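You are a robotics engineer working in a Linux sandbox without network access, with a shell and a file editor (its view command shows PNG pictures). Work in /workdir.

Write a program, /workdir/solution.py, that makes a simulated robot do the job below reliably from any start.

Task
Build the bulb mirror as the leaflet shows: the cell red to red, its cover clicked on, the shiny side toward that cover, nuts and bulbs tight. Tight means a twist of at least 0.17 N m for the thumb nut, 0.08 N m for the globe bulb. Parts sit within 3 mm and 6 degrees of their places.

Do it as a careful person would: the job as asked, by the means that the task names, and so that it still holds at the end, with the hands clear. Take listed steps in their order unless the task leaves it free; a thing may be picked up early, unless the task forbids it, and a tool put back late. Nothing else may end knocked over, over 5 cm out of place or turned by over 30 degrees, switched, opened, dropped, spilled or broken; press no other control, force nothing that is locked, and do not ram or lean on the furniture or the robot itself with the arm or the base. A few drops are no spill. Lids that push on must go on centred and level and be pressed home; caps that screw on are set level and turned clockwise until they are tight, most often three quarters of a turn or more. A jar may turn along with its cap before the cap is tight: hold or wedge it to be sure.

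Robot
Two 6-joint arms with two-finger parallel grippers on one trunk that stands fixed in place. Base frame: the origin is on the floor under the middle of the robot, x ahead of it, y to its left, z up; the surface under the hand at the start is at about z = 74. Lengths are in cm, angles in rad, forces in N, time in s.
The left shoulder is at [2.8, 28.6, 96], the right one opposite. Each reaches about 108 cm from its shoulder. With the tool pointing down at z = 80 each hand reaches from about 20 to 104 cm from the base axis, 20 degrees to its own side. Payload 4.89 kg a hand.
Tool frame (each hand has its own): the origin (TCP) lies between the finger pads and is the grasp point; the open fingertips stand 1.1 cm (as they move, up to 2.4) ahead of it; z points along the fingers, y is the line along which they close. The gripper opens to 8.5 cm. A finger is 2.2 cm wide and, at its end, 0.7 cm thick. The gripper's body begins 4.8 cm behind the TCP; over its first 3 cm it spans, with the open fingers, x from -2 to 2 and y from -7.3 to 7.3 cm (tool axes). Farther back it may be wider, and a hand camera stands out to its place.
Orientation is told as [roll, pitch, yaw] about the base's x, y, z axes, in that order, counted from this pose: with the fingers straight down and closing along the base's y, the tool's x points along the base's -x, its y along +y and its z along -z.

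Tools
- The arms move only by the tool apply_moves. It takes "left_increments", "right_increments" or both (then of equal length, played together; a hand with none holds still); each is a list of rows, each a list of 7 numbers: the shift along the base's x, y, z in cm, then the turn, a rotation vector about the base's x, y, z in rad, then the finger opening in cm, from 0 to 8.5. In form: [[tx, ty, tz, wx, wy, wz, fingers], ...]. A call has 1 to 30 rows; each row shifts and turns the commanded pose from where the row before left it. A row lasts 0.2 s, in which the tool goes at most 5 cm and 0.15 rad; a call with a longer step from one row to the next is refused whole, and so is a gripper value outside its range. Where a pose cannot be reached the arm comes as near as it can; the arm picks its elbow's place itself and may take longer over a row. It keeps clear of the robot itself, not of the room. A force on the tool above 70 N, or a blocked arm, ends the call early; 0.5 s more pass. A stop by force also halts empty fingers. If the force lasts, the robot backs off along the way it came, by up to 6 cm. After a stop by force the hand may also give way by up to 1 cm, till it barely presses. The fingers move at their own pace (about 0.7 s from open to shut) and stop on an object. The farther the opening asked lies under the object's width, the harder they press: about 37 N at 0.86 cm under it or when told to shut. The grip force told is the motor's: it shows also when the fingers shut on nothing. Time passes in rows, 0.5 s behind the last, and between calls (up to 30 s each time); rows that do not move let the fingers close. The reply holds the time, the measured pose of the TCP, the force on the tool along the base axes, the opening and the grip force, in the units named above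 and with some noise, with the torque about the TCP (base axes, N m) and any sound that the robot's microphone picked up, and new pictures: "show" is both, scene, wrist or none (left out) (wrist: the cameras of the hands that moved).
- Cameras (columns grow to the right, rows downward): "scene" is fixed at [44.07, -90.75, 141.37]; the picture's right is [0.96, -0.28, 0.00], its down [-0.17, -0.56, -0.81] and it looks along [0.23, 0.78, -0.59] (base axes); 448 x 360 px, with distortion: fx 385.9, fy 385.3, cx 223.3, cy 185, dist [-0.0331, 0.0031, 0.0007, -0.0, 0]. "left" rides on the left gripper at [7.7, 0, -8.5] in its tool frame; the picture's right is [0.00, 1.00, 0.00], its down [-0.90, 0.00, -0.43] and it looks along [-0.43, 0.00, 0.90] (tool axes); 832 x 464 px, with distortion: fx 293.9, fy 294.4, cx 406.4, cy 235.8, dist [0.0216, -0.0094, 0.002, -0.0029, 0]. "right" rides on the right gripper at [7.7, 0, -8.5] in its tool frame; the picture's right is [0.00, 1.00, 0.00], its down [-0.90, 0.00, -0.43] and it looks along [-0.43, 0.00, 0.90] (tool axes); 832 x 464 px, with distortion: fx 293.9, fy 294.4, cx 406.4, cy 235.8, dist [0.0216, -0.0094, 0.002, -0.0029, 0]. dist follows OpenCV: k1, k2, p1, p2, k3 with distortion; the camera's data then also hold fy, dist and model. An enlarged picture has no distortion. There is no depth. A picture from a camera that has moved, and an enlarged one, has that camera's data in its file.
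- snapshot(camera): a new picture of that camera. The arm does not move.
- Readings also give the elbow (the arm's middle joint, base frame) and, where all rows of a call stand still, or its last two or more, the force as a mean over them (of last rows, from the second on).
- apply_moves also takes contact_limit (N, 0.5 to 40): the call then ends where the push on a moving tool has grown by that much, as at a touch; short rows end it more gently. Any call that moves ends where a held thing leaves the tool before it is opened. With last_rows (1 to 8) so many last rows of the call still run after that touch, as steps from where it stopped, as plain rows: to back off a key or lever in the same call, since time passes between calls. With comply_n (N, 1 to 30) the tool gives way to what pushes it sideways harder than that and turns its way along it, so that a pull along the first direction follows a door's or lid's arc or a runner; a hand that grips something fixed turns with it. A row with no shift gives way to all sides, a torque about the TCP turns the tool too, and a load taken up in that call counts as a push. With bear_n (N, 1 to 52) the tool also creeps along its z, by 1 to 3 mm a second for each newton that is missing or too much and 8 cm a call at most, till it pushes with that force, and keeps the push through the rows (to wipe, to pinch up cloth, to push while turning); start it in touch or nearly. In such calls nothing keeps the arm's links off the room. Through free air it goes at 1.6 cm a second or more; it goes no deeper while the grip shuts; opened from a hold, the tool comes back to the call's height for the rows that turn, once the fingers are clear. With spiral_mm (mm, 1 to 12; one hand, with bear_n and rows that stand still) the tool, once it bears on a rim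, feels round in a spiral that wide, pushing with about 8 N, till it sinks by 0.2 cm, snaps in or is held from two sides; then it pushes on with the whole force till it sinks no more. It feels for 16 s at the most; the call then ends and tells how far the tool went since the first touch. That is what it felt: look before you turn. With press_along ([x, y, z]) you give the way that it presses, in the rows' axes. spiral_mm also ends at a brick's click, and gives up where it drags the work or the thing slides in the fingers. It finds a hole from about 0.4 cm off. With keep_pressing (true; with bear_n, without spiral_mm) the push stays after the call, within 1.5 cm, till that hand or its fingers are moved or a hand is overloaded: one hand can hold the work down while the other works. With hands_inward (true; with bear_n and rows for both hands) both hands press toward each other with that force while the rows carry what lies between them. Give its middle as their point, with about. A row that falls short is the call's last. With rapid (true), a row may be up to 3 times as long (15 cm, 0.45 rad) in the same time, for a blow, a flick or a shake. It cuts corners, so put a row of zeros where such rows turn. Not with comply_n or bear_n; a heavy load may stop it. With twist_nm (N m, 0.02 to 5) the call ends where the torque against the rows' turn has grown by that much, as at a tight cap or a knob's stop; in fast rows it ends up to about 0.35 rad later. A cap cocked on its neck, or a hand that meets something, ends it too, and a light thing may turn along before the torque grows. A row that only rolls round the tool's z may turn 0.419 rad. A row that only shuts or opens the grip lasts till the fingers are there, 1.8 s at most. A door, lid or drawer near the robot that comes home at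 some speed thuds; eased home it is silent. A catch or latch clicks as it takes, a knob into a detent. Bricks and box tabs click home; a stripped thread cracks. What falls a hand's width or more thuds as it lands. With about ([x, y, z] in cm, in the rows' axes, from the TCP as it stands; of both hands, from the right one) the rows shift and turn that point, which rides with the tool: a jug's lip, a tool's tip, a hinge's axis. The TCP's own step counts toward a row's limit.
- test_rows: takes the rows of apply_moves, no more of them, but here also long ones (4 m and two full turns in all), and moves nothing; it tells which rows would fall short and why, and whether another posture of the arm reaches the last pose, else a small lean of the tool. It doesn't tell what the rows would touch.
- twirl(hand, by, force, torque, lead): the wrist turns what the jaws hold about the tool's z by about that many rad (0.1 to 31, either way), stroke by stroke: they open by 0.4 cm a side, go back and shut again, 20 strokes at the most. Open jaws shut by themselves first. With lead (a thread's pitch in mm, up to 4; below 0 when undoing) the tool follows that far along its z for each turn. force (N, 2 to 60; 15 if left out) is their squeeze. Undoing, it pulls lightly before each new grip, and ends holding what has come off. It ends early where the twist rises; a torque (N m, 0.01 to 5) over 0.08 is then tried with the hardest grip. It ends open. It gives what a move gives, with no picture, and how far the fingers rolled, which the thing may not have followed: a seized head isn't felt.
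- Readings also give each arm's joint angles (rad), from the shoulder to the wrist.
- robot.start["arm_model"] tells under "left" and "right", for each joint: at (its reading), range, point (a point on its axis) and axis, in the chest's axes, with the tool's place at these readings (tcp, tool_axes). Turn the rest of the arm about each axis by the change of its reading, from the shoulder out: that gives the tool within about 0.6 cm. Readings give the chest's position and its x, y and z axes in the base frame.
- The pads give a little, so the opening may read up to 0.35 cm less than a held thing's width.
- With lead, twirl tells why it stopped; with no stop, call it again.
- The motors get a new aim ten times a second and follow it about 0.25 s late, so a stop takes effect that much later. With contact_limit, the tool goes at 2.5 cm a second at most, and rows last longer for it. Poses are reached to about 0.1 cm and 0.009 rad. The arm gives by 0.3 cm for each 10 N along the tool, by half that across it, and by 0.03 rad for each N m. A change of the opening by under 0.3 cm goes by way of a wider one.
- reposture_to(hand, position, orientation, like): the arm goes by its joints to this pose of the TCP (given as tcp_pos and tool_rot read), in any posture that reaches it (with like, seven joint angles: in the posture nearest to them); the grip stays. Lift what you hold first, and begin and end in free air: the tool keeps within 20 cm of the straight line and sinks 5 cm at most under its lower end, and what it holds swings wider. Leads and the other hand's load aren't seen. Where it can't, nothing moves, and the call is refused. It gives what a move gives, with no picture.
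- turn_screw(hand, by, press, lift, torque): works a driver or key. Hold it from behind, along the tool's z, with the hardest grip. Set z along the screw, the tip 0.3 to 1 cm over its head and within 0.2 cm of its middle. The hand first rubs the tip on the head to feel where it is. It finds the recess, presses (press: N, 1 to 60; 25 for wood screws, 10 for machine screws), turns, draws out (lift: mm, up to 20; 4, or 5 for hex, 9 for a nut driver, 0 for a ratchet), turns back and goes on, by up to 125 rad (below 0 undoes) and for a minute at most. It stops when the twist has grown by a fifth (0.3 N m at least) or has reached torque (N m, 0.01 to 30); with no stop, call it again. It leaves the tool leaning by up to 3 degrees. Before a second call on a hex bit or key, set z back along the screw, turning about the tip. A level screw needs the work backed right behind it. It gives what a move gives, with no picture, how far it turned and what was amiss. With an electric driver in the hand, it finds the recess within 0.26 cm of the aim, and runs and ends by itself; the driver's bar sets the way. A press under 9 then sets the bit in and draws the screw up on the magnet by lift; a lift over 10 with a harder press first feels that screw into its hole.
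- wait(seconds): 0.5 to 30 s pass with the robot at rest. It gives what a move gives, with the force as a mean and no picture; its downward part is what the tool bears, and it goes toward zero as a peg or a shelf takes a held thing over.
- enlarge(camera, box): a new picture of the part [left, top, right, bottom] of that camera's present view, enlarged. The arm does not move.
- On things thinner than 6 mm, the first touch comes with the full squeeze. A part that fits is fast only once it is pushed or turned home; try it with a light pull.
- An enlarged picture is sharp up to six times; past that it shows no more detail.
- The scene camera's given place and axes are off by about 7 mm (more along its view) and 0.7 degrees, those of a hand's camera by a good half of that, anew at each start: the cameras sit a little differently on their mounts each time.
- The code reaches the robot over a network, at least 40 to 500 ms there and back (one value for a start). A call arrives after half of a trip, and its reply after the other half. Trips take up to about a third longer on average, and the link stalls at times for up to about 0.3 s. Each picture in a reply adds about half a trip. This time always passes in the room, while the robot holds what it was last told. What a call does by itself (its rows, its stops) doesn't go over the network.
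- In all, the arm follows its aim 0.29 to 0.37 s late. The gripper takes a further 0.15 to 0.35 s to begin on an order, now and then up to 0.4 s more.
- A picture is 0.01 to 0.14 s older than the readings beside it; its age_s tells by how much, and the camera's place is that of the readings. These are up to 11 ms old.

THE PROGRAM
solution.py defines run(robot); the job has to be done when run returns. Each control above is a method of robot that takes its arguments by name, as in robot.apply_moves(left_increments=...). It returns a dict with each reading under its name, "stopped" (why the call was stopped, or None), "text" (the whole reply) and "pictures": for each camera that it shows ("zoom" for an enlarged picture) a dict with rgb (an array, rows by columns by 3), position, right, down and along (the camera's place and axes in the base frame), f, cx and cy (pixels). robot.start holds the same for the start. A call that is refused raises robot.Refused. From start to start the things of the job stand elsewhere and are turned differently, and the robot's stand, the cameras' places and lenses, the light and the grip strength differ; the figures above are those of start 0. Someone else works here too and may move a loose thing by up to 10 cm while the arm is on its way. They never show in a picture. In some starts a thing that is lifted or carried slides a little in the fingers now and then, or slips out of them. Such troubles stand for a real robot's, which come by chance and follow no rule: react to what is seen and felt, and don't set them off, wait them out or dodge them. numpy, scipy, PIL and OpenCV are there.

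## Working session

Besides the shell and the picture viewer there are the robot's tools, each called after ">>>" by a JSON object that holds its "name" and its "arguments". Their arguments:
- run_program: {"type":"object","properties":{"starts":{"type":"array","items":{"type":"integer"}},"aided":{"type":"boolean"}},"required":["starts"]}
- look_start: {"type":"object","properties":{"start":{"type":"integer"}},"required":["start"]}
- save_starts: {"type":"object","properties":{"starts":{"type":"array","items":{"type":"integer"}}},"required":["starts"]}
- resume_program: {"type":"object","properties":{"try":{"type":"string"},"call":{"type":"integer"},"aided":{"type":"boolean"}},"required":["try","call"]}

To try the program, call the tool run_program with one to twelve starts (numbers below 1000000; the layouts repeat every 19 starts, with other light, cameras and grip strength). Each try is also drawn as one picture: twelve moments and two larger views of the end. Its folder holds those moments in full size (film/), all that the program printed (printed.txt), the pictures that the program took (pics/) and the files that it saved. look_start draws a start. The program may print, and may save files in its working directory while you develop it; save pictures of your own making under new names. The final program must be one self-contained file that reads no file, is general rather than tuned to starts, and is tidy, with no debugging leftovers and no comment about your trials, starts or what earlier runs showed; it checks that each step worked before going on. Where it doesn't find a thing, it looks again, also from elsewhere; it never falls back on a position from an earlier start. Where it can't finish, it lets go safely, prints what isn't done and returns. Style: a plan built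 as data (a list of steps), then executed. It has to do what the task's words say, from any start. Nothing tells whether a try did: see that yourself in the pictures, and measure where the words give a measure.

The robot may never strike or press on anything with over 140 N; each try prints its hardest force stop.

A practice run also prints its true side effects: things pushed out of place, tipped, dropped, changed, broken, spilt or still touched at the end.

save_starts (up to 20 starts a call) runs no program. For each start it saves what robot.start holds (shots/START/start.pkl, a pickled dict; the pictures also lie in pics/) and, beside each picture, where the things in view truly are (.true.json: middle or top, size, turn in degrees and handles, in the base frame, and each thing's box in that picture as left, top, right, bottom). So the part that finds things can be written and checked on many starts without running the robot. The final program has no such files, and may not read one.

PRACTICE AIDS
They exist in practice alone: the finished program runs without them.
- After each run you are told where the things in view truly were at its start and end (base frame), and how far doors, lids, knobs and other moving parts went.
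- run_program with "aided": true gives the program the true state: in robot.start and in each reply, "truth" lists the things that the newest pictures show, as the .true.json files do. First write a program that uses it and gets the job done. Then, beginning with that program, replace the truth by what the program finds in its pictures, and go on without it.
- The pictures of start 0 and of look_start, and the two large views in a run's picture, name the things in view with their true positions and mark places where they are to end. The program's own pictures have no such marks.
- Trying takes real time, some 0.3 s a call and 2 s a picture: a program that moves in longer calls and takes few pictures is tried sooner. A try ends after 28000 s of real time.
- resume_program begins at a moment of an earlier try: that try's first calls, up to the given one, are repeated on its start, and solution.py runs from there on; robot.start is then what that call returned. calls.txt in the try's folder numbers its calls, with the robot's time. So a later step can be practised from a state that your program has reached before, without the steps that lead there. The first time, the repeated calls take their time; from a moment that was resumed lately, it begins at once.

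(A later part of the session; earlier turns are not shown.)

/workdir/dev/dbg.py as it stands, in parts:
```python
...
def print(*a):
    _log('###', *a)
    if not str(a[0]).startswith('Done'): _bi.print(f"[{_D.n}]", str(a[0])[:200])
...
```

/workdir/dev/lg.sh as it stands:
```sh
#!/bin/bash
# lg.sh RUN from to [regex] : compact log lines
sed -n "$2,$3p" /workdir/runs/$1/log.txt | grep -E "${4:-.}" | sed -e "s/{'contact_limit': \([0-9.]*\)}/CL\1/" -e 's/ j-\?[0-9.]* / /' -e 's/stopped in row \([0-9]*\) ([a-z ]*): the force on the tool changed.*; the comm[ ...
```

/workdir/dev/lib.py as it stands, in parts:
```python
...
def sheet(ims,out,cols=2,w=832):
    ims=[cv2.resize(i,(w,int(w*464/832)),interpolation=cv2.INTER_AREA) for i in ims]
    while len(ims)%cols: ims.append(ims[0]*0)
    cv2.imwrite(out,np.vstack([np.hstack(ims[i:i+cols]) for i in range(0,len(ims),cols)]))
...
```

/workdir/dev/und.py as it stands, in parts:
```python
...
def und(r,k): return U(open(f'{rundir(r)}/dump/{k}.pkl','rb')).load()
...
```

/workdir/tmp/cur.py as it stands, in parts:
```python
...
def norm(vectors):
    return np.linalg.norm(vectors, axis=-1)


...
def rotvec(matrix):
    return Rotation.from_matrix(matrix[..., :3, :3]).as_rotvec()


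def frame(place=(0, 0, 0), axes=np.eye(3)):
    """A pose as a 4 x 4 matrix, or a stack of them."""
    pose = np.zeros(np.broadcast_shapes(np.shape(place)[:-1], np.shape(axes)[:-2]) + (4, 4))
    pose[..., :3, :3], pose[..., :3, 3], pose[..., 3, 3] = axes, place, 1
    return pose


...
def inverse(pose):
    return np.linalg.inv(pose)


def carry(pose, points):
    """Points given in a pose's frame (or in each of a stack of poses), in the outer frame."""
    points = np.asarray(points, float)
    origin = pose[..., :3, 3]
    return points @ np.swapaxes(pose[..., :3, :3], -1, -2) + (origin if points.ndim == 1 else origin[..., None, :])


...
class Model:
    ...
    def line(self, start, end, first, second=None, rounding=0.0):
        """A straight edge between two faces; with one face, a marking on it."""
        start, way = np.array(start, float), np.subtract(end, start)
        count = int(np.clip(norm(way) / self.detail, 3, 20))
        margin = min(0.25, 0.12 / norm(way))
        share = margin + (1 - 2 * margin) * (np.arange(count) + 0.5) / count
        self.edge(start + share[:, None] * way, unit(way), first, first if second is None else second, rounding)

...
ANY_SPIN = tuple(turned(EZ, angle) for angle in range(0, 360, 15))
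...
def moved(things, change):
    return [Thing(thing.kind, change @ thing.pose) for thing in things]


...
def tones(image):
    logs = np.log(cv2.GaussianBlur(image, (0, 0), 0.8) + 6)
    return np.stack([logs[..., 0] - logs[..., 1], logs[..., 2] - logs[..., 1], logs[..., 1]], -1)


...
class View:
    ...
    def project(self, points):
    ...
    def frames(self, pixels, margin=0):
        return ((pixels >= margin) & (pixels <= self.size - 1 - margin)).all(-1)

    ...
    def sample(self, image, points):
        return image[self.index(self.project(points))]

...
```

View /workdir/tmp/a.png

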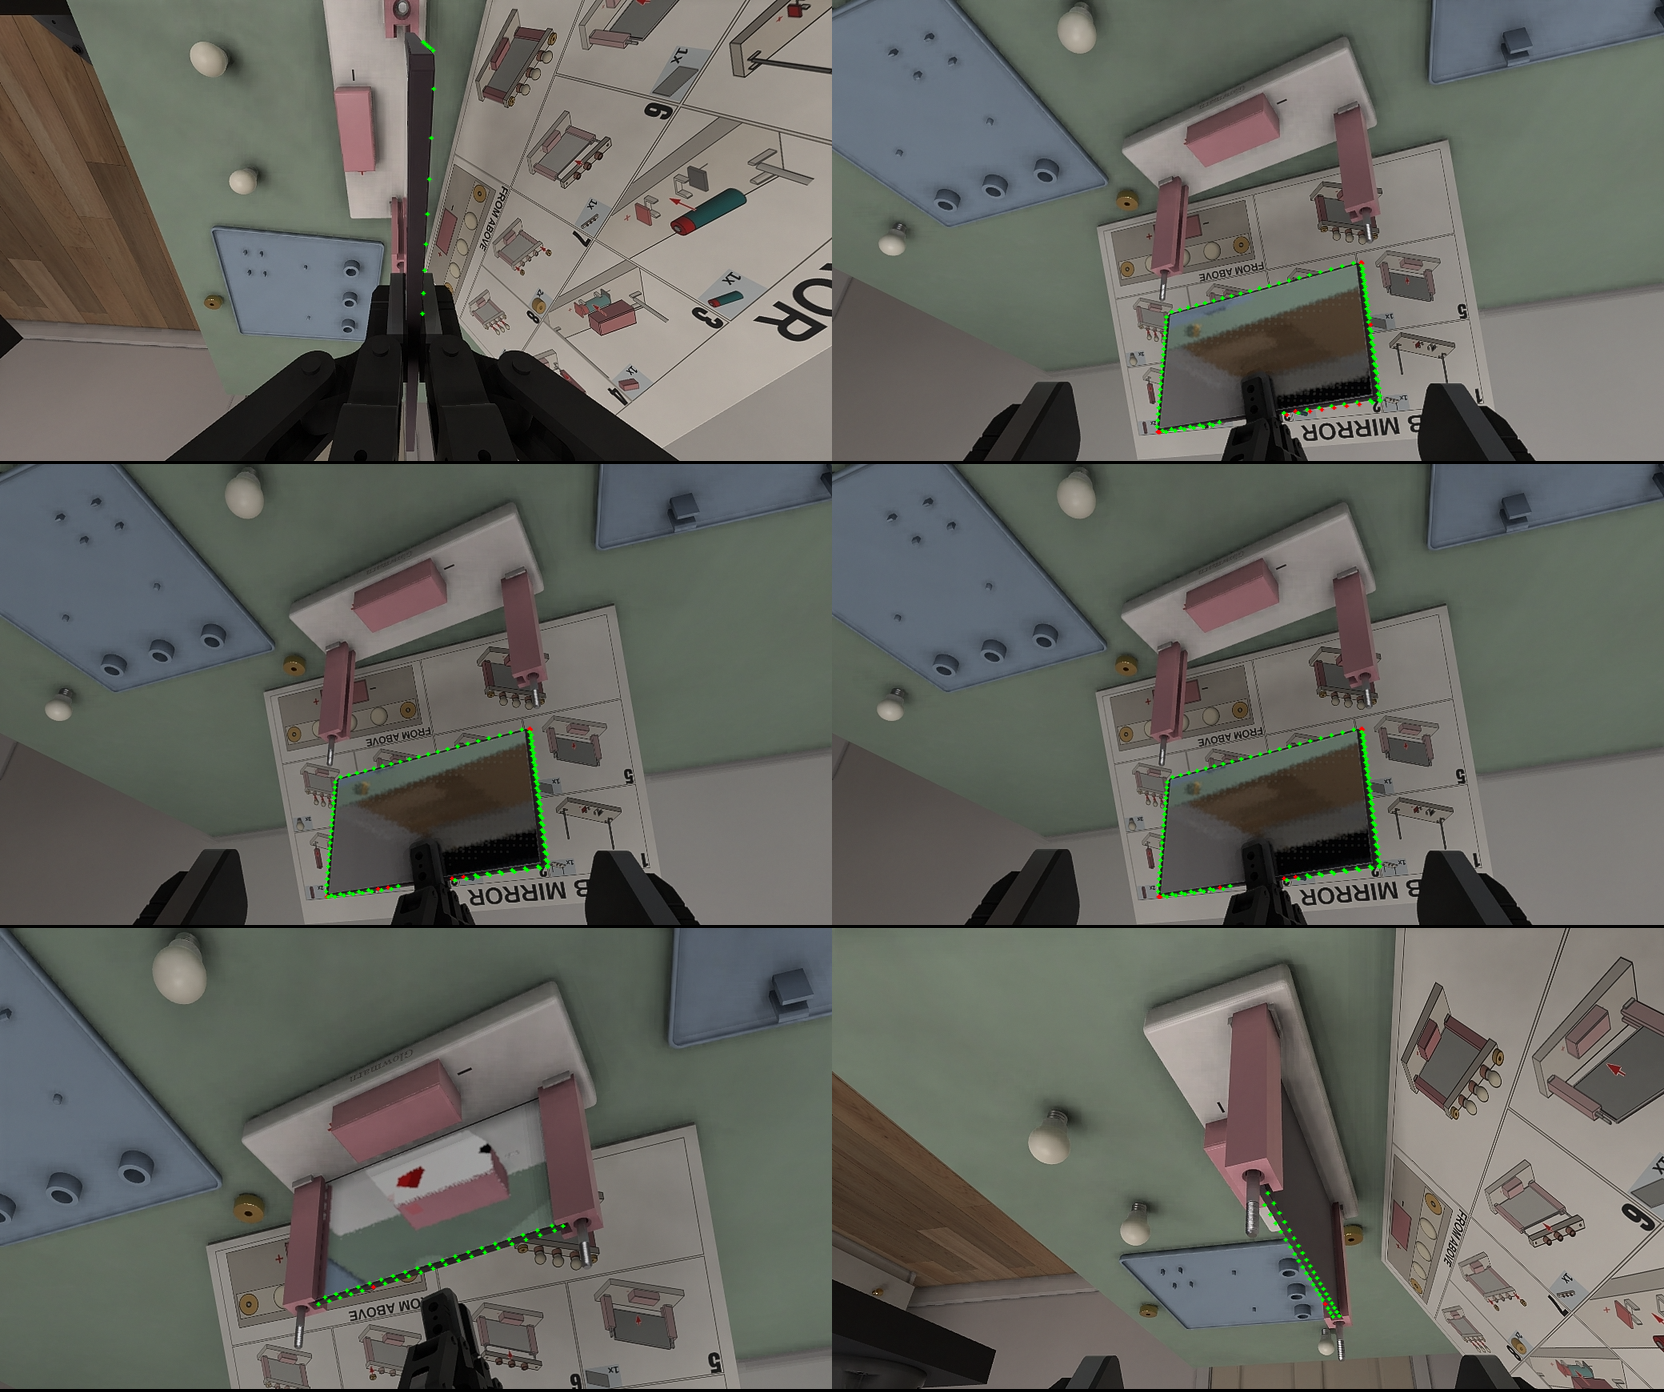

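```bash
cd /workdir/dev; export OMP_NUM_THREADS=1 OPENBLAS_NUM_THREADS=1; cat > t1.py <<'E'
from und import *
import re
for run in ('012_start0','012_start2','012_start13'):
  for l in open(f'/workdir/runs/{run}/log.txt'):
    m=re.match(r'  FIT(\d+) (.*?) \dv (e\S+ c\S+).*TRUE (d\[.*?\]).*measure_load>fit',l)
    if not m: continue
    d=und(run,m[1]); t=moved(d['things'],d['result'].change)[0]; P=d['pivot']; h=inverse(P)@t.pose
    hold=t.kind.holds[0]; ax=h[:3,:3][:,hold.across] if t.kind.alike is not ANY_SPIN else h[:3,2]
    ch=inverse(P)@d['result'].change@P
    print(run[9:],m[1],m[2],m[3],'shift',ch[:3,3],'turn',np.degrees(rotvec(ch)).round(1),'true',m[4],[(tuple(v.size.tolist()),round(float(norm(v.eye-t.middle)/v.focal[0]),3)) for v in d['views']][:2])
E
python t1.py | cut -c1-200
```

```text
0 22 cell e0.94(81) c0.78 shift [ 0.05  0.02 -0.06] turn [0.  0.2 0.3] true d[ 0.07 -0.12 -0.05] [((832, 461), 0.017), ((832, 461), 0.064)]
0 24 cell e0.92(80) c0.72 shift [-0.01  0.    0.01] turn [-0.  -0.1  0.1] true d[ 0.05 -0.08 -0.  ] [((832, 461), 0.017), ((832, 461), 0.064)]
0 26 cell e0.96(79) c0.80 shift [ 0.04 -0.01  0.01] turn [-0.   0.1 -0.1] true d[-0.01 -0.12 -0.04] [((832, 461), 0.017), ((832, 461), 0.064)]
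0 34 cover e0.91(219) c0.97 shift [ 0.03 -0.   -0.07] turn [-0.6 -0.9  0.4] true d[ 0.02 -0.12 -0.  ] [((832, 461), 0.021), ((832, 461), 0.069)]
0 36 cover e0.93(219) c0.97 shift [0.01 0.01 0.  ] turn [-0.   0.1 -0. ] true d[ 0.03 -0.1   0.02] [((832, 461), 0.021), ((832, 461), 0.069)]
0 51 post e0.92(176) c0.99 shift [-0.31 -0.01  0.16] turn [-0.6  0.1 -0.1] true d[-0.05  0.08  0.1 ] [((832, 461), 0.022), ((832, 461), 0.105)]
0 66 post e0.96(168) c0.96 shift [0.01 0.06 0.06] turn [ 0.4 -0.2  0.3] true d[ 0.07 -0.05 -0.06] [((832, 461), 0.023), ((832, 461), 0.07)]
0 75 panel e0.92(76) c0.48 shift [-0.14  0.    0.05] turn [ 1.4  0.  -0.4] true d[ 0.14 -0.06 -0.11] [((832, 461), 0.048), ((832, 461), 0.079)]
0 77 panel e0.87(76) c0.38 shift [-0.06  0.01 -0.04] turn [ 0.1  0.2 -0.1] true d[ 0.09 -0.1  -0.11] [((832, 461), 0.047), ((832, 461), 0.079)]
0 79 panel e0.86(76) c0.29 shift [ 0.01 -0.01  0.03] turn [-0. -0.  0.] true d[ 0.07 -0.05 -0.1 ] [((832, 461), 0.047), ((832, 461), 0.079)]
0 80 panel e0.81(132) c0.54 shift [ 0.06 -0.03  0.09] turn [-1.1 -0.6  0.7] true d[ 0.01 -0.06 -0.04] [((832, 461), 0.047), ((832, 461), 0.079)]
0 82 panel e0.86(67) c0.37 shift [-0.01  0.04  0.04] turn [-0.1 -0.3  0. ] true d[-0.01 -0.05 -0.  ] [((832, 461), 0.047), ((832, 461), 0.085)]
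0 84 panel e0.86(66) c0.21 shift [-0.01  0.01 -0.02] turn [-0.1 -0.1  0. ] true d[ 0.01 -0.03 -0.03] [((832, 461), 0.047), ((832, 461), 0.085)]
0 85 panel e0.87(131) c0.25 shift [-0.02  0.02 -0.02] turn [ 0.   0.2 -0.1] true d[ 0.01 -0.03 -0.04] [((832, 461), 0.047), ((832, 461), 0.085)]
0 86 panel e0.90(197) c0.28 shift [-0.03  0.02 -0.04] turn [ 0.3  0.4 -0.3] true d[ 0.02 -0.03 -0.05] [((832, 461), 0.047), ((832, 461), 0.085)]
0 87 panel e0.89(77) c0.44 shift [-0.09 -0.   -0.09] turn [ 1.1  0.9 -0.7] true d[ 0.03 -0.03 -0.08] [((832, 461), 0.047), ((832, 461), 0.079)]
0 89 panel e0.93(72) c0.36 shift [ 0.05 -0.   -0.06] turn [-1.1 -0.9  0.8] true d[-0.   -0.07 -0.2 ] [((832, 461), 0.047), ((832, 461), 0.08)]
2 22 cell e0.80(75) c0.86 shift [-0.11 -0.   -0.05] turn [ 0.  -1.1 -0. ] true d[-0.04 -0.05 -0.05] [((832, 461), 0.017), ((832, 461), 0.065)]
2 24 cell e0.84(76) c0.90 shift [-0.    0.02 -0.06] turn [ 0.   0.7 -0.5] true d[ 0.   -0.11 -0.06] [((832, 461), 0.017), ((832, 461), 0.065)]
2 32 cover e0.88(222) c0.98 shift [ 0.02 -0.04  0.04] turn [ 0.4 -0.  -0.1] true d[ 0.02  0.01 -0.14] [((832, 461), 0.021), ((832, 461), 0.067)]
2 34 cover e0.86(222) c0.98 shift [-0.01 -0.01  0.03] turn [-0.1 -0.1  0.1] true d[ 0.04  0.02 -0.09] [((832, 461), 0.021), ((832, 461), 0.067)]
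2 49 post e0.85(167) c0.97 shift [-0.07 -0.07 -0.08] turn [0.7 0.2 0.7] true d[ 0.02 -0.01 -0.04] [((832, 461), 0.022), ((832, 461), 0.068)]
2 64 post e0.95(178) c0.89 shift [-0.08  0.02  0.37] turn [-0.2  1.1  0.2] true d[ 0.05 -0.03 -0.03] [((832, 461), 0.023), ((832, 461), 0.098)]
2 73 panel e0.85(86) c0.44 shift [-0.1  -0.05  0.53] turn [ 0.9 -0.3 -0.3] true d[ 0.08  0.19 -0.03] [((832, 461), 0.051), ((832, 461), 0.083)]
2 102 light bar e0.95(216) c0.64 shift [ 0.06 -0.02  0.19] turn [-0.4  0.2  0.1] true d[ 0.03 -0.06  0.06] [((832, 461), 0.042), ((832, 461), 0.068)]
2 110 nut e0.90(58) c0.96 shift [ 0.01  0.01 -0.  ] turn [-0.  -0.2  0. ] true d[-0.02  0.06  0.02] [((832, 461), 0.008), ((832, 461), 0.088)]
2 112 nut e0.89(58) c0.96 shift [ 0.02  0.   -0.01] turn [ 0.   0.1 -0. ] true d[-0.04  0.04 -0.05] [((832, 461), 0.008), ((832, 461), 0.088)]
2 114 nut e0.90(58) c0.96 shift [-0.03  0.02  0.01] turn [ 0.1 -0.  -0. ] true d[-0.01  0.06 -0.04] [((832, 461), 0.008), ((832, 461), 0.088)]
2 116 nut e0.90(58) c0.96 shift [-0.01 -0.01  0.04] turn [-0.  -0.1  0. ] true d[-0.01  0.04 -0.03] [((832, 461), 0.008), ((832, 461), 0.089)]
2 118 nut e0.90(58) c0.96 shift [ 0.03 -0.03 -0.01] turn [-0.1 -0.   0. ] true d[ 0.04  0.11 -0.03] [((832, 461), 0.008), ((832, 461), 0.088)]
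13 26 cell e0.94(86) c0.61 shift [ 0.28 -0.08  0.19] turn [-0.   0.7 -0.2] true d[-0.04 -0.01 -0.03] [((832, 461), 0.017), ((832, 461), 0.064)]
13 34 cover e0.84(214) c0.98 shift [-0.08 -0.1  -0.  ] turn [ 0.3 -0.1 -0.5] true d[-0.06 -0.01  0.02] [((832, 461), 0.021), ((832, 461), 0.065)]
13 49 post e0.89(175) c0.91 shift [-0.15 -0.01  0.23] turn [ 0.2  0.9 -0.2] true d[ 0.02 -0.11  0.11] [((832, 461), 0.022), ((832, 461), 0.094)]
13 64 post e0.93(172) c0.99 shift [ 0.24  0.01 -0.18] turn [ 0.4  0.1 -0.5] true d[-0.08 -0.06 -0.06] [((832, 461), 0.022), ((832, 461), 0.059)]
13 66 post e0.94(179) c0.99 shift [ 0.02  0.04 -0.01] turn [-0.1 -0.2 -0.8] true d[-0.02 -0.04  0.03] [((832, 461), 0.022), ((832, 461), 0.056)]
13 75 panel e0.81(87) c0.96 shift [-0.07 -0.01  0.14] turn [ 0.  -0.2 -0.1] true d[-0.08 -0.1  -0.07] [((832, 461), 0.05), ((832, 461), 0.076)]
13 97 light bar e0.95(219) c0.73 shift [0.27 0.02 0.2 ] turn [ 0.2 -0.2 -0.1] true d[ 0.04 -0.05 -0.02] [((832, 461), 0.041), ((832, 461), 0.062)]
13 99 light bar e0.97(219) c0.75 shift [0.06 0.05 0.08] turn [ 0.1  0.  -0. ] true d[-0.05 -0.03 -0.01] [((832, 461), 0.041), ((832, 461), 0.062)]
13 107 nut e0.92(65) c0.91 shift [-0.07  0.01 -0.27] turn [ 0.6 -0.7  0. ] true d[-0.01 -0.02  0.11] [((832, 461), 0.009), ((832, 461), 0.088)]
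13 127 nut e0.90(59) c0.97 shift [-0.13 -0.06 -0.08] turn [-0.7  0.6  0. ] true d[-0.14 -0.02  0.09] [((832, 461), 0.009), ((832, 461), 0.089)]
13 129 nut e0.91(60) c0.97 shift [ 0.03 -0.03  0.02] turn [ 0.1 -0.  -0. ] true d[-0.13  0.02  0.11] [((832, 461), 0.009), ((832, 461), 0.09)]
```

```bash
cd /workdir; n=$(grep -n "Done: the light bar" runs/012_start2/log.txt | cut -d: -f1); dev/lg.sh 012_start2 $n $((n+58)) "FIT|IN |###|GRASP|lower|align" 175
```

```text
### Done: the light bar.
  FIT106 nut 1v e0.93(57) c0.94 moved 0.07/2.9 at [61.78 -7.5  74.64] yaw -0.0 tilt 0.0 TRUE d[ 0.02 -0.   -0.04] yaw 84.0 tilt 0 inspect>best_reading>fit
  FIT107 nut 9v e0.94(141) c0.83 moved 0.07/0.2 at [61.75 -7.55 74.67] yaw -0.0 tilt 0.2 TRUE d[ 0.05  0.05 -0.07] yaw 84.0 tilt 0 inspect>refine>fit
  GRASP108 nut right cost 1.65 hold0 open 4.0 lean 0.35/0.35
  FIT109 nut 2v e0.97(113) c0.97 moved 0.12/0.2 at [61.8  -7.47 74.61] yaw -0.0 tilt 0.2 TRUE d[-0.   -0.03 -0.01] yaw 84.0 tilt 0 take_hold>refine>fit
  FIT110 nut 2v e0.90(58) c0.96 moved 0.02/0.2 at [62.42 -3.26 92.68] yaw 0.1 tilt 0.3 TRUE d[-0.02  0.06  0.02] yaw 91.0 tilt 1 insert>measure_load>fit
  FIT111 foot 1v e0.81(26) c0.76 moved 0.18/0.2 at [60.52  6.74 82.15] yaw -89.8 tilt 0.0 TRUE d[-0.12  0.16  0.05] yaw -90.0 tilt 0 check_foot>follow_foot>fit
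295 t789 r 3r  [62.6,-3.97,93.7] e0.12/0.004 F[-0.2,0.8,0.4] M[0.01,-0.03,0.0] w2.38/28.7 insert>align>slide  
  IN nut left 1.29 at [62.59 -3.25 91.52] yaw 0.1 tilt 0.4 TRUE d[ 0.01  0.05 -0.02] yaw 91.0 tilt 1 rel [10.    2.02 16.89]
296 t792 r 12r CL3 [62.56,-3.97,93.11] e1.04/0.004 F[-0.5,-0.6,-1.2] M[-0.03,0.05,-0.02] w2.38/28.6 slide_in>lower>slide STOP7 
  IN nut -> False left 0.70
### The nut stopped 0.7 cm short of its seat.
  FIT112 nut 2v e0.89(58) c0.96 moved 0.02/0.1 at [62.54 -3.24 92.65] yaw 0.1 tilt 0.3 TRUE d[-0.04  0.04 -0.05] yaw 91.0 tilt 1 insert>measure_load>fit
  FIT113 foot 1v e0.76(28) c0.81 moved 0.13/1.4 at [60.54  6.88 82.15] yaw -88.4 tilt 0.0 TRUE d[-0.14  0.02  0.05] yaw -90.0 tilt 0 check_foot>follow_foot>fit
300 t798 r 3r  [62.89,-3.78,93.73] e0.05/0.008 F[-0.1,0.5,-0.1] M[-0.01,0.01,-0.01] w2.38/28.6 insert>align>slide  
301 t799 r 2r  [62.9,-3.79,93.63] e0.10/0.008 F[0.5,0.0,0.0] M[0.01,0.02,-0.04] w2.38/29.3 insert>align>slide  
302 t801 r 2r  [62.78,-3.68,93.72] e0.04/0.003 F[0.1,0.2,-0.9] M[0.0,-0.01,-0.01] w2.38/28.6 insert>align>slide  
303 t802 r 2r  [62.84,-3.77,93.75] e0.01/0.007 F[-0.6,0.8,-0.6] M[0.01,-0.02,0.02] w2.38/29.1 insert>align>slide  
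  IN nut left 1.34 at [62.81 -3.08 91.57] yaw 1.8 tilt 0.3 TRUE d[-0.01  0.08 -0.07] yaw 93.0 tilt 1 rel [10.03  1.98 16.94]
304 t804 r 12r CL3 [62.86,-3.76,93.17] e1.07/0.007 F[0.3,-0.4,0.3] M[-0.02,-0.02,0.0] w2.38/29.0 slide_in>lower>slide STOP6 
  IN nut -> False left 0.76
### The nut stopped 0.8 cm short of its seat.
  FIT114 nut 2v e0.90(58) c0.96 moved 0.04/0.1 at [62.81 -3.06 92.64] yaw 1.8 tilt 0.2 TRUE d[-0.01  0.06 -0.04] yaw 93.0 tilt 1 insert>measure_load>fit
  FIT115 foot 1v e0.79(26) c0.70 moved 0.05/0.1 at [60.56  6.83 82.15] yaw -88.5 tilt 0.0 TRUE d[-0.16  0.07  0.05] yaw -90.0 tilt 0 check_foot>follow_foot>fit
309 t813 r 3r  [62.97,-3.77,93.7] e0.03/0.006 F[0.0,0.2,-0.4] M[-0.04,0.03,0.03] w2.38/28.3 insert>align>slide  
  IN nut left 1.29 at [62.92 -3.06 91.52] yaw 1.8 tilt 0.2 TRUE d[-0.02  0.06 -0.02] yaw 93.0 tilt 1 rel [ 9.95  2.1  16.89]
310 t815 r 12r CL3 [62.97,-3.75,93.18] e1.07/0.006 F[0.0,0.7,0.6] M[0.01,0.0,-0.01] w2.38/28.5 slide_in>lower>slide STOP6 
  IN nut -> False left 0.77
### The nut stopped 0.8 cm short of its seat.
  FIT116 nut 2v e0.90(58) c0.96 moved 0.04/0.1 at [62.91 -3.04 92.63] yaw 1.8 tilt 0.2 TRUE d[-0.01  0.04 -0.03] yaw 93.0 tilt 1 insert>measure_load>fit
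  FIT117 foot 1v e0.78(26) c0.76 moved 0.11/0.3 at [60.64  6.75 82.14] yaw -88.8 tilt 0.0 TRUE d[-0.24  0.15  0.06] yaw -90.0 tilt 0 check_foot>follow_foot>fit
```

```bash
cd /workdir; grep -nE "snap|click|thud|crack" runs/012_start*/log.txt | sed -e 's/stopped in row.*commande[a-z ]*//' -e 's/ F\[.* j-\?[0-9.]* / /' | cut -c1-170; n=$(grep -n "IN cover" runs/012_start2/log.txt | head -1 | cut -d: -f1); dev/lg.sh 012_start2 $n $((n+36)) "FIT|IN |###|GRASP|lower|slide_in" 175
```

```text
runs/012_start0/log.txt:2:2 l snapshot  first_look>overview>glance
runs/012_start0/log.txt:4:4 r snapshot  first_look>overview>glance
runs/012_start0/log.txt:8:8 l snapshot  first_look>overview>glance
runs/012_start0/log.txt:12:12 r snapshot  first_look>overview>glance
runs/012_start0/log.txt:16:16 r snapshot  first_look>overview>glance
runs/012_start0/log.txt:20:20 l snapshot  first_look>overview>glance
runs/012_start0/log.txt:22:22 r snapshot  first_look>overview>glance
runs/012_start0/log.txt:26:26 l snapshot  first_look>overview>glance
runs/012_start0/log.txt:146:97 t207 r 12r {'contact_limit': 12} [75.86, -7.32, 79.18] e0.71/0.002 press_home>lower>slide 
runs/012_start0/log.txt:203:138 t296 r 8r {'contact_limit': 3} [75.79, -7.39, 79.37] e0.28/0.007 slide_in>lower>slide 
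runs/012_start13/log.txt:6:6 l snapshot  first_look>overview>glance
runs/012_start13/log.txt:8:8 r snapshot  first_look>overview>glance
runs/012_start13/log.txt:12:12 l snapshot  first_look>overview>glance
runs/012_start13/log.txt:16:16 r snapshot  first_look>overview>glance
runs/012_start13/log.txt:20:20 r snapshot  first_look>overview>glance
runs/012_start13/log.txt:24:24 l snapshot  first_look>overview>glance
runs/012_start13/log.txt:28:28 r snapshot  first_look>overview>glance
runs/012_start13/log.txt:34:34 l snapshot  first_look>overview>glance
runs/012_start13/log.txt:98:64 l snapshot  survey>overview>glance
runs/012_start13/log.txt:100:66 r snapshot  survey>overview>glance
runs/012_start13/log.txt:102:68 l snapshot  survey>overview>glance
runs/012_start13/log.txt:104:70 r snapshot  survey>overview>glance
runs/012_start13/log.txt:108:74 r snapshot  survey>overview>glance
runs/012_start13/log.txt:110:76 l snapshot  survey>overview>glance
runs/012_start13/log.txt:112:78 r snapshot  survey>overview>glance
runs/012_start13/log.txt:116:82 l snapshot  survey>overview>glance
runs/012_start13/log.txt:142:90 l snapshot  survey>overview>glance
runs/012_start13/log.txt:146:94 r snapshot  survey>overview>glance
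runs/012_start13/log.txt:150:98 l snapshot  survey>overview>glance
runs/012_start13/log.txt:154:102 r snapshot  survey>overview>glance
runs/012_start13/log.txt:158:106 r snapshot  survey>overview>glance
runs/012_start13/log.txt:162:110 l snapshot  survey>overview>glance
runs/012_start13/log.txt:166:114 r snapshot  survey>overview>glance
runs/012_start13/log.txt:170:118 l snapshot  survey>overview>glance
runs/012_start13/log.txt:228:153 t354 r 11r {'contact_limit': 12} [67.76, 11.18, 79.4] e0.72/0.004 press_home>lower>slide  snap
runs/012_start13/log.txt:266:180 t422 r 12r {'contact_limit': 3} [67.77, 10.95, 79.45] e0.54/0.005 slide_in>lower>slide 
runs/012_start13/log.txt:1321:953 l snapshot  survey>overview>glance
runs/012_start13/log.txt:1325:957 r snapshot  survey>overview>glance
runs/012_start13/log.txt:1329:961 l snapshot  survey>overview>glance
runs/012_start13/log.txt:1337:968 r snapshot  survey>overview>glance
runs/012_start2/log.txt:2:2 l snapshot  first_look>overview>glance
runs/012_start2/log.txt:4:4 r snapshot  first_look>overview>glance
runs/012_start2/log.txt:6:6 l snapshot  first_look>overview>glance
runs/012_start2/log.txt:8:8 r snapshot  first_look>overview>glance
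runs/012_start2/log.txt:10:10 r snapshot  first_look>overview>glance
runs/012_start2/log.txt:12:12 l snapshot  first_look>overview>glance
runs/012_start2/log.txt:14:14 r snapshot  first_look>overview>glance
runs/012_start2/log.txt:16:16 l snapshot  first_look>overview>glance
runs/012_start2/log.txt:115:71 t208 r 12r {'contact_limit': 12} [58.11, 6.94, 79.17] e0.79/0.007 press_home>lower>slide 
runs/012_start2/log.txt:153:98 t282 r 8r {'contact_limit': 3} [58.04, 6.94, 79.6] e0.53/0.004 slide_in>lower>slide 
runs/012_start2/log.txt:170:110 t312 r 8r {'contact_limit': 3} [57.99, 6.91, 79.6] e0.41/0.003 slide_in>lower>slide 
runs/012_start8/log.txt:4:4 l snapshot  first_look>overview>glance
runs/012_start8/log.txt:8:8 r snapshot  first_look>overview>glance
runs/012_start8/log.txt:12:12 l snapshot  first_look>overview>glance
runs/012_start8/log.txt:16:16 r snapshot  first_look>overview>glance
runs/012_start8/log.txt:18:18 r snapshot  first_look>overview>glance
runs/012_start8/log.txt:20:20 l snapshot  first_look>overview>glance
runs/012_start8/log.txt:24:24 r snapshot  first_look>overview>glance
runs/012_start8/log.txt:28:28 l snapshot  first_look>overview>glance
  IN cover left 14.72 at [57.98  6.95 92.17] yaw 90.0 tilt 0.2 TRUE d[ 0.02  0.05 -0.07] yaw -90.0 tilt 0 rel [ 0.01 -2.45 16.92]
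95 t275 r 26r CL3 [58.02,6.86,82.0] e0.15/0.006 F[0.3,0.4,0.4] M[-0.04,0.02,0.0] w3.32/28.8 slide_in>lower>slide  
96 t278 r 10r CL3 [58.02,6.89,80.61] e0.13/0.006 F[0.2,0.1,-0.8] M[-0.01,0.0,-0.01] w3.32/29.3 slide_in>lower>slide  
97 t280 r 2r CL3 [58.04,6.91,80.21] e0.17/0.006 F[-0.7,1.1,-0.5] M[-0.01,-0.03,-0.01] w3.32/28.5 slide_in>lower>slide  
98 t282 r 8r CL3 [58.04,6.94,79.6] e0.53/0.004 F[0.5,0.9,1.0] M[-0.06,0.14,-0.02] w3.32/28.9 slide_in>lower>slide STOP6 
99 t285 r 9r CL12 [58.05,6.94,79.6] e0.73/0.000 F[0.3,-0.2,0.8] M[-0.02,-0.03,0.04] w3.32/28.3 press_home>lower>slide STOP9 
100 t287 r 9r CL10 [58.05,6.94,79.6] e0.73/0.000 F[0.2,0.6,0.1] M[0.0,0.01,0.0] w3.32/28.9 press_home>lower>slide STOP7 
  IN cover -> False left 0.13
### The cover stopped 0.1 cm short of its seat.
  FIT34 cover 2v e0.86(222) c0.98 moved 0.04/0.1 at [57.96  6.98 93.19] yaw 90.0 tilt 0.3 TRUE d[ 0.04  0.02 -0.09] yaw -90.0 tilt 0 insert>measure_load>fit
  FIT35 foot 1v e0.91(108) c0.94 moved 0.07/0.1 at [60.37  6.93 82.16] yaw -89.8 tilt 0.0 TRUE d[0.03 0.07 0.04] yaw -90.0 tilt 0 check_foot>follow_foot>fit
  IN cover left 14.69 at [57.95  6.96 92.14] yaw 90.0 tilt 0.2 TRUE d[ 0.05  0.04 -0.04] yaw -90.0 tilt 0 rel [-0.03 -2.43 16.89]
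107 t305 r 26r CL3 [57.96,6.91,81.95] e0.03/0.003 F[-0.2,-0.8,0.7] M[0.04,0.0,0.02] w3.32/28.6 slide_in>lower>slide  
108 t308 r 10r CL3 [57.97,6.9,80.74] e0.01/0.003 F[0.2,0.2,-0.8] M[0.0,-0.03,0.01] w3.32/29.0 slide_in>lower>slide  
109 t310 r 3r CL3 [57.97,6.9,80.21] e0.01/0.003 F[0.8,0.4,-0.4] M[-0.01,-0.01,-0.03] w3.32/28.5 slide_in>lower>slide  
110 t312 r 8r CL3 [57.99,6.91,79.6] e0.41/0.003 F[0.1,0.5,-1.9] M[0.02,0.01,-0.01] w3.32/29.0 slide_in>lower>slide STOP7 
111 t315 r 8r CL12 [57.99,6.91,79.59] e0.69/0.000 F[0.3,1.1,0.6] M[0.01,0.02,0.0] w3.32/28.6 press_home>lower>slide STOP8 
  IN cover -> True left 0.09
  FIT36 foot 2v e0.93(180) c0.86 moved 0.03/0.1 at [60.35  6.94 82.17] yaw -89.9 tilt 0.0 TRUE d[ 0.05 -0.04  0.03] yaw -90.0 tilt 0 measure_seated>follow_foot>fit
  FIT37 cover 2v e0.83(212) c0.98 moved 0.03/0.3 at [57.95  6.94 77.53] yaw 90.0 tilt 0.4 TRUE d[ 0.05 -0.04 -0.03] yaw -90.0 tilt 0 measure_seated>fit
### Done: the cover.
```

```bash
cd /workdir; n=$(grep -n "IN nut" runs/012_start13/log.txt | head -1 | cut -d: -f1); dev/lg.sh 012_start13 $n $((n+118)) "FIT|IN |###|GRASP|lower|twist|regrip>grip" 185 | awk 'NR<22 || /twist/'; tail -32 runs/012_start13/log.txt | grep -vE " [lr] [0-9]+r |snapshot" | cut -c1-170
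```

```text
  IN nut left 1.29 at [64.03 21.26 91.52] yaw -18.5 tilt 0.4 TRUE d[-0.03 -0.06  0.08] yaw -29.0 tilt 1 rel [10.02  2.   16.89]
397 t872 l 12r CL3 [63.96,21.27,92.02] e0.38/0.005 F[0.5,-0.2,0.1] M[-0.01,0.05,-0.03] w2.6/24.7 slide_in>lower>slide STOP11 
  IN nut -> True left -0.05
  FIT109 foot 2v e0.88(45) c0.43 moved 0.06/0.1 at [65.39 11.19 82.14] yaw 86.4 tilt 0.1 TRUE d[-0.09  0.01  0.06] yaw 86.0 tilt 0 measure_seated>follow_foot>fit
  FIT110 nut 2v e0.95(84) c0.93 moved 0.08/0.3 at [64.03 21.28 90.23] yaw -18.6 tilt 0.5 TRUE d[-0.03  0.02 -0.03] yaw -29.0 tilt 0 measure_seated>fit
  FIT111 foot 1v e0.85(30) c0.48 moved 0.02/0.1 at [65.38 11.21 82.16] yaw 86.5 tilt 0.1 TRUE d[-0.08 -0.01  0.04] yaw 86.0 tilt 0 check_foot>follow_foot>fit
417 t914 l 3r  [63.93,21.39,92.49] e0.18/0.005 F[-0.3,0.6,0.0] M[0.0,0.01,0.03] w3.23/0.0 regrip>grip>rest  
  FIT112 foot 1v e0.85(30) c0.47 moved 0.01/0.1 at [65.38 11.2  82.16] yaw 86.5 tilt 0.1 TRUE d[-0.08 -0.    0.04] yaw 86.0 tilt 0 regrip>follow_foot>fit
422 t920 l 3r  [63.99,21.26,92.29] e0.10/0.005 F[-0.9,0.6,0.0] M[0.05,0.04,0.0] w2.51/7.2 regrip>grip>rest  
423 t924 l 16r {'twist_nm': 0.055} [63.98,21.26,92.21] e0.11/0.008 F[1.2,2.4,-0.1] M[0.07,-0.02,0.02] w2.38/5.4 screw>roll  
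424 t926 l 3r  [63.97,21.18,92.34] e0.20/0.009 F[-0.3,0.5,-0.3] M[0.01,0.03,-0.03] w3.26/0.0 regrip>grip>rest  
  FIT113 foot 1v e0.85(29) c0.42 moved 0.01/0.1 at [65.38 11.2  82.16] yaw 86.5 tilt 0.1 TRUE d[-0.08  0.    0.04] yaw 86.0 tilt 0 regrip>follow_foot>fit
428 t933 l 3r  [64.02,21.25,92.28] e0.07/0.003 F[-0.4,0.9,-0.3] M[-0.02,0.03,-0.01] w2.55/8.6 regrip>grip>rest  
429 t937 l 16r {'twist_nm': 0.055} [64.02,21.27,92.17] e0.04/0.012 F[0.0,-0.6,3.0] M[0.01,0.01,0.04] w2.42/4.9 screw>roll  
430 t939 l 3r  [64.05,21.28,92.06] e0.11/0.004 F[-0.1,0.3,-0.5] M[-0.01,0.01,-0.01] w3.31/0.0 regrip>grip>rest  
  FIT114 foot 1v e0.85(30) c0.49 moved 0.00/0.1 at [65.37 11.2  82.15] yaw 86.5 tilt 0.1 TRUE d[-0.07  0.    0.05] yaw 86.0 tilt 0 regrip>follow_foot>fit
435 t948 l 3r  [64.02,21.28,92.12] e0.15/0.006 F[-0.6,-1.5,-0.4] M[-0.04,0.05,0.02] w2.55/8.4 regrip>grip>rest  
436 t952 l 16r {'twist_nm': 0.055} [64.0,21.28,92.03] e0.16/0.008 F[-1.4,-2.4,2.9] M[-0.03,0.01,0.04] w2.41/4.7 screw>roll  
437 t954 l 3r  [64.04,21.39,91.9] e0.19/0.003 F[-0.5,0.6,0.1] M[0.01,0.01,-0.04] w3.27/0.0 regrip>grip>rest  
  FIT115 foot 1v e0.85(30) c0.45 moved 0.01/0.1 at [65.37 11.21 82.15] yaw 86.5 tilt 0.1 TRUE d[-0.07 -0.01  0.05] yaw 86.0 tilt 0 regrip>follow_foot>fit
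442 t962 l 3r  [63.98,21.3,91.95] e0.33/0.003 F[-1.2,-2.4,1.2] M[-0.07,0.06,0.0] w2.57/8.7 regrip>grip>rest  
443 t967 l 16r {'twist_nm': 0.055} [64.03,21.25,91.96] e0.24/0.003 F[-4.5,-2.0,0.5] M[-0.01,0.07,0.04] w2.4/4.9 screw>roll  
450 t982 l 16r {'twist_nm': 0.055} [63.93,21.29,91.84] e0.26/0.007 F[-1.8,-2.6,0.7] M[-0.08,0.01,-0.01] w2.38/4.9 screw>roll  
457 t997 l 16r {'twist_nm': 0.055} [64.06,21.29,91.79] e0.29/0.007 F[-4.3,1.1,-0.3] M[0.02,0.09,0.03] w2.39/4.9 screw>roll  
464 t1013 l 30r {'twist_nm': 0.055} [64.04,21.39,91.86] e0.25/1.025 F[-0.5,1.0,0.3] M[-0.02,0.03,-0.09] w2.42/5.7 screw>roll stopped in row 25 (left hand): the torque grew by the amount
During handling of the above exception, another exception occurred:

Traceback (most recent call last):
  File "solution.py", line 2084, in run
    try: _run(robot)
         ~~~~^^^^^^^
  File "solution.py", line 1986, in run
    builder.perform(step)
    ~~~~~~~~~~~~~~~^^^^^^
  File "solution.py", line 1966, in perform
    hand, part = self.persist(step.name, lambda: self.put_in(step))
                 ~~~~~~~~~~~~^^^^^^^^^^^^^^^^^^^^^^^^^^^^^^^^^^^^^^
  File "solution.py", line 1955, in persist
    return action()
  File "solution.py", line 1966, in <lambda>
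    hand, part = self.persist(step.name, lambda: self.put_in(step))
                                                 ~~~~~~~~~~~^^^^^^
  File "solution.py", line 1866, in put_in
    part = hand.load if hand else self.choose_part(step)
                                  ~~~~~~~~~~~~~~~~^^^^^^
  File "solution.py", line 1634, in choose_part
    self.survey()
    ~~~~~~~~~~~^^
  File "solution.py", line 1576, in survey
    atlas = self.scene.chart(self.overview())
                             ~~~~~~~~~~~~~^^
  File "solution.py", line 1522, in overview
    print(f"One view is left out: {trouble}.")
    ~~~~~^^^^^^^^^^^^^^^^^^^^^^^^^^^^^^^^^^^^^
  File "<string>", line 18, in print
RuntimeError: too many troubles
```

```bash
cd /workdir/dev; export OMP_NUM_THREADS=1 OPENBLAS_NUM_THREADS=1; grep -h "twist_nm" ../runs/012_start13/calls.txt | tail -1 | cut -c1-300; cat > t1.py <<'E'
from und import *
import re
# rectified faces of the panel
ims=[]
for run in ('012_start0','012_start2','012_start13'):
  for l in open(f'/workdir/runs/{run}/log.txt'):
    m=re.match(r'  FIT(\d+) panel \dv .*(take_hold>refine>fit|measure_load>fit)',l)
    if not m: continue
    d=und(run,m[1]); t=moved(d['things'],d['result'].change)[0]
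    for v in d['views']:
        e=carry(inverse(t.pose),v.eye)
        if e[1]<-8 and len(ims)<4 and (run,round(e[0])) not in [i[0] for i in ims]:
            g=np.stack(np.meshgrid(np.linspace(-10.4,10.4,832),[-.25],np.linspace(11.3,-.3,464),indexing='ij'),-1)[:,0].transpose(1,0,2)
            u=v.project(carry(t.pose,g.reshape(-1,3))).reshape(464,832,2).astype(np.float32)
            im=cv2.remap(np.ascontiguousarray(v.rgb[...,::-1]),u,None,cv2.INTER_CUBIC); im=np.clip(im*1.6,0,255).astype(np.uint8)
            for x in (-9.15,9.15): cv2.line(im,(int(round((x+10.4)/20.8*831)),200),(int(round((x+10.4)/20.8*831)),260),(0,255,255))
            for z in (0,10.85): cv2.line(im,(200,int(round((11.3-z)/11.6*463))),(260,int(round((11.3-z)/11.6*463))),(0,255,255))
            ims.append(((run,round(e[0])),im)); print(run,m[1],e,norm(e)/v.focal[0])
sheet([i[1] for i in ims],'/workdir/tmp/a.png')
d=und('012_start13',2); B=frame((49.1,-6.55,75.9))
for v in d['views']:
    if v.frames(v.project(B[:3,3]),20):
        T=tones(v.image)-v.camera.table_tone
        print([v.sample(T,np.array([[49.1-k,-6.55+.12*k,75.9-.1*k]]))[0].round(2).tolist() for k in (0,1.2,1.55,2.3,2.7)])
E
python t1.py | cut -c1-200
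```

```text
012_start0 75 [-16.65 -32.71  19.8 ] 0.08458620512045427
012_start0 80 [-16.15 -32.25  21.44] 0.0854322526173167
012_start0 80 [ 32.93 -12.72  20.68] 0.09194019448923085
012_start0 82 [ 26.99 -23.66  20.83] 0.09085545836676039
[[0.11999999731779099, 0.029999999329447746, 0.4000000059604645], [0.11999999731779099, 0.03999999910593033, 0.41999998688697815], [0.10999999940395355, 0.07000000029802322, 0.36000001430511475], [0.1
[[0.12999999523162842, 0.029999999329447746, 0.4399999976158142], [0.11999999731779099, 0.03999999910593033, 0.47999998927116394], [0.11999999731779099, 0.07000000029802322, 0.47999998927116394], [0.1
[[0.12999999523162842, 0.019999999552965164, 0.25], [0.11999999731779099, 0.03999999910593033, 0.3100000023841858], [0.10999999940395355, 0.05999999865889549, 0.3199999928474426], [0.10999999940395355
[[0.12999999523162842, 0.029999999329447746, 0.4699999988079071], [0.11999999731779099, 0.03999999910593033, 0.49000000953674316], [0.11999999731779099, 0.07000000029802322, 0.4399999976158142], [0.10
```

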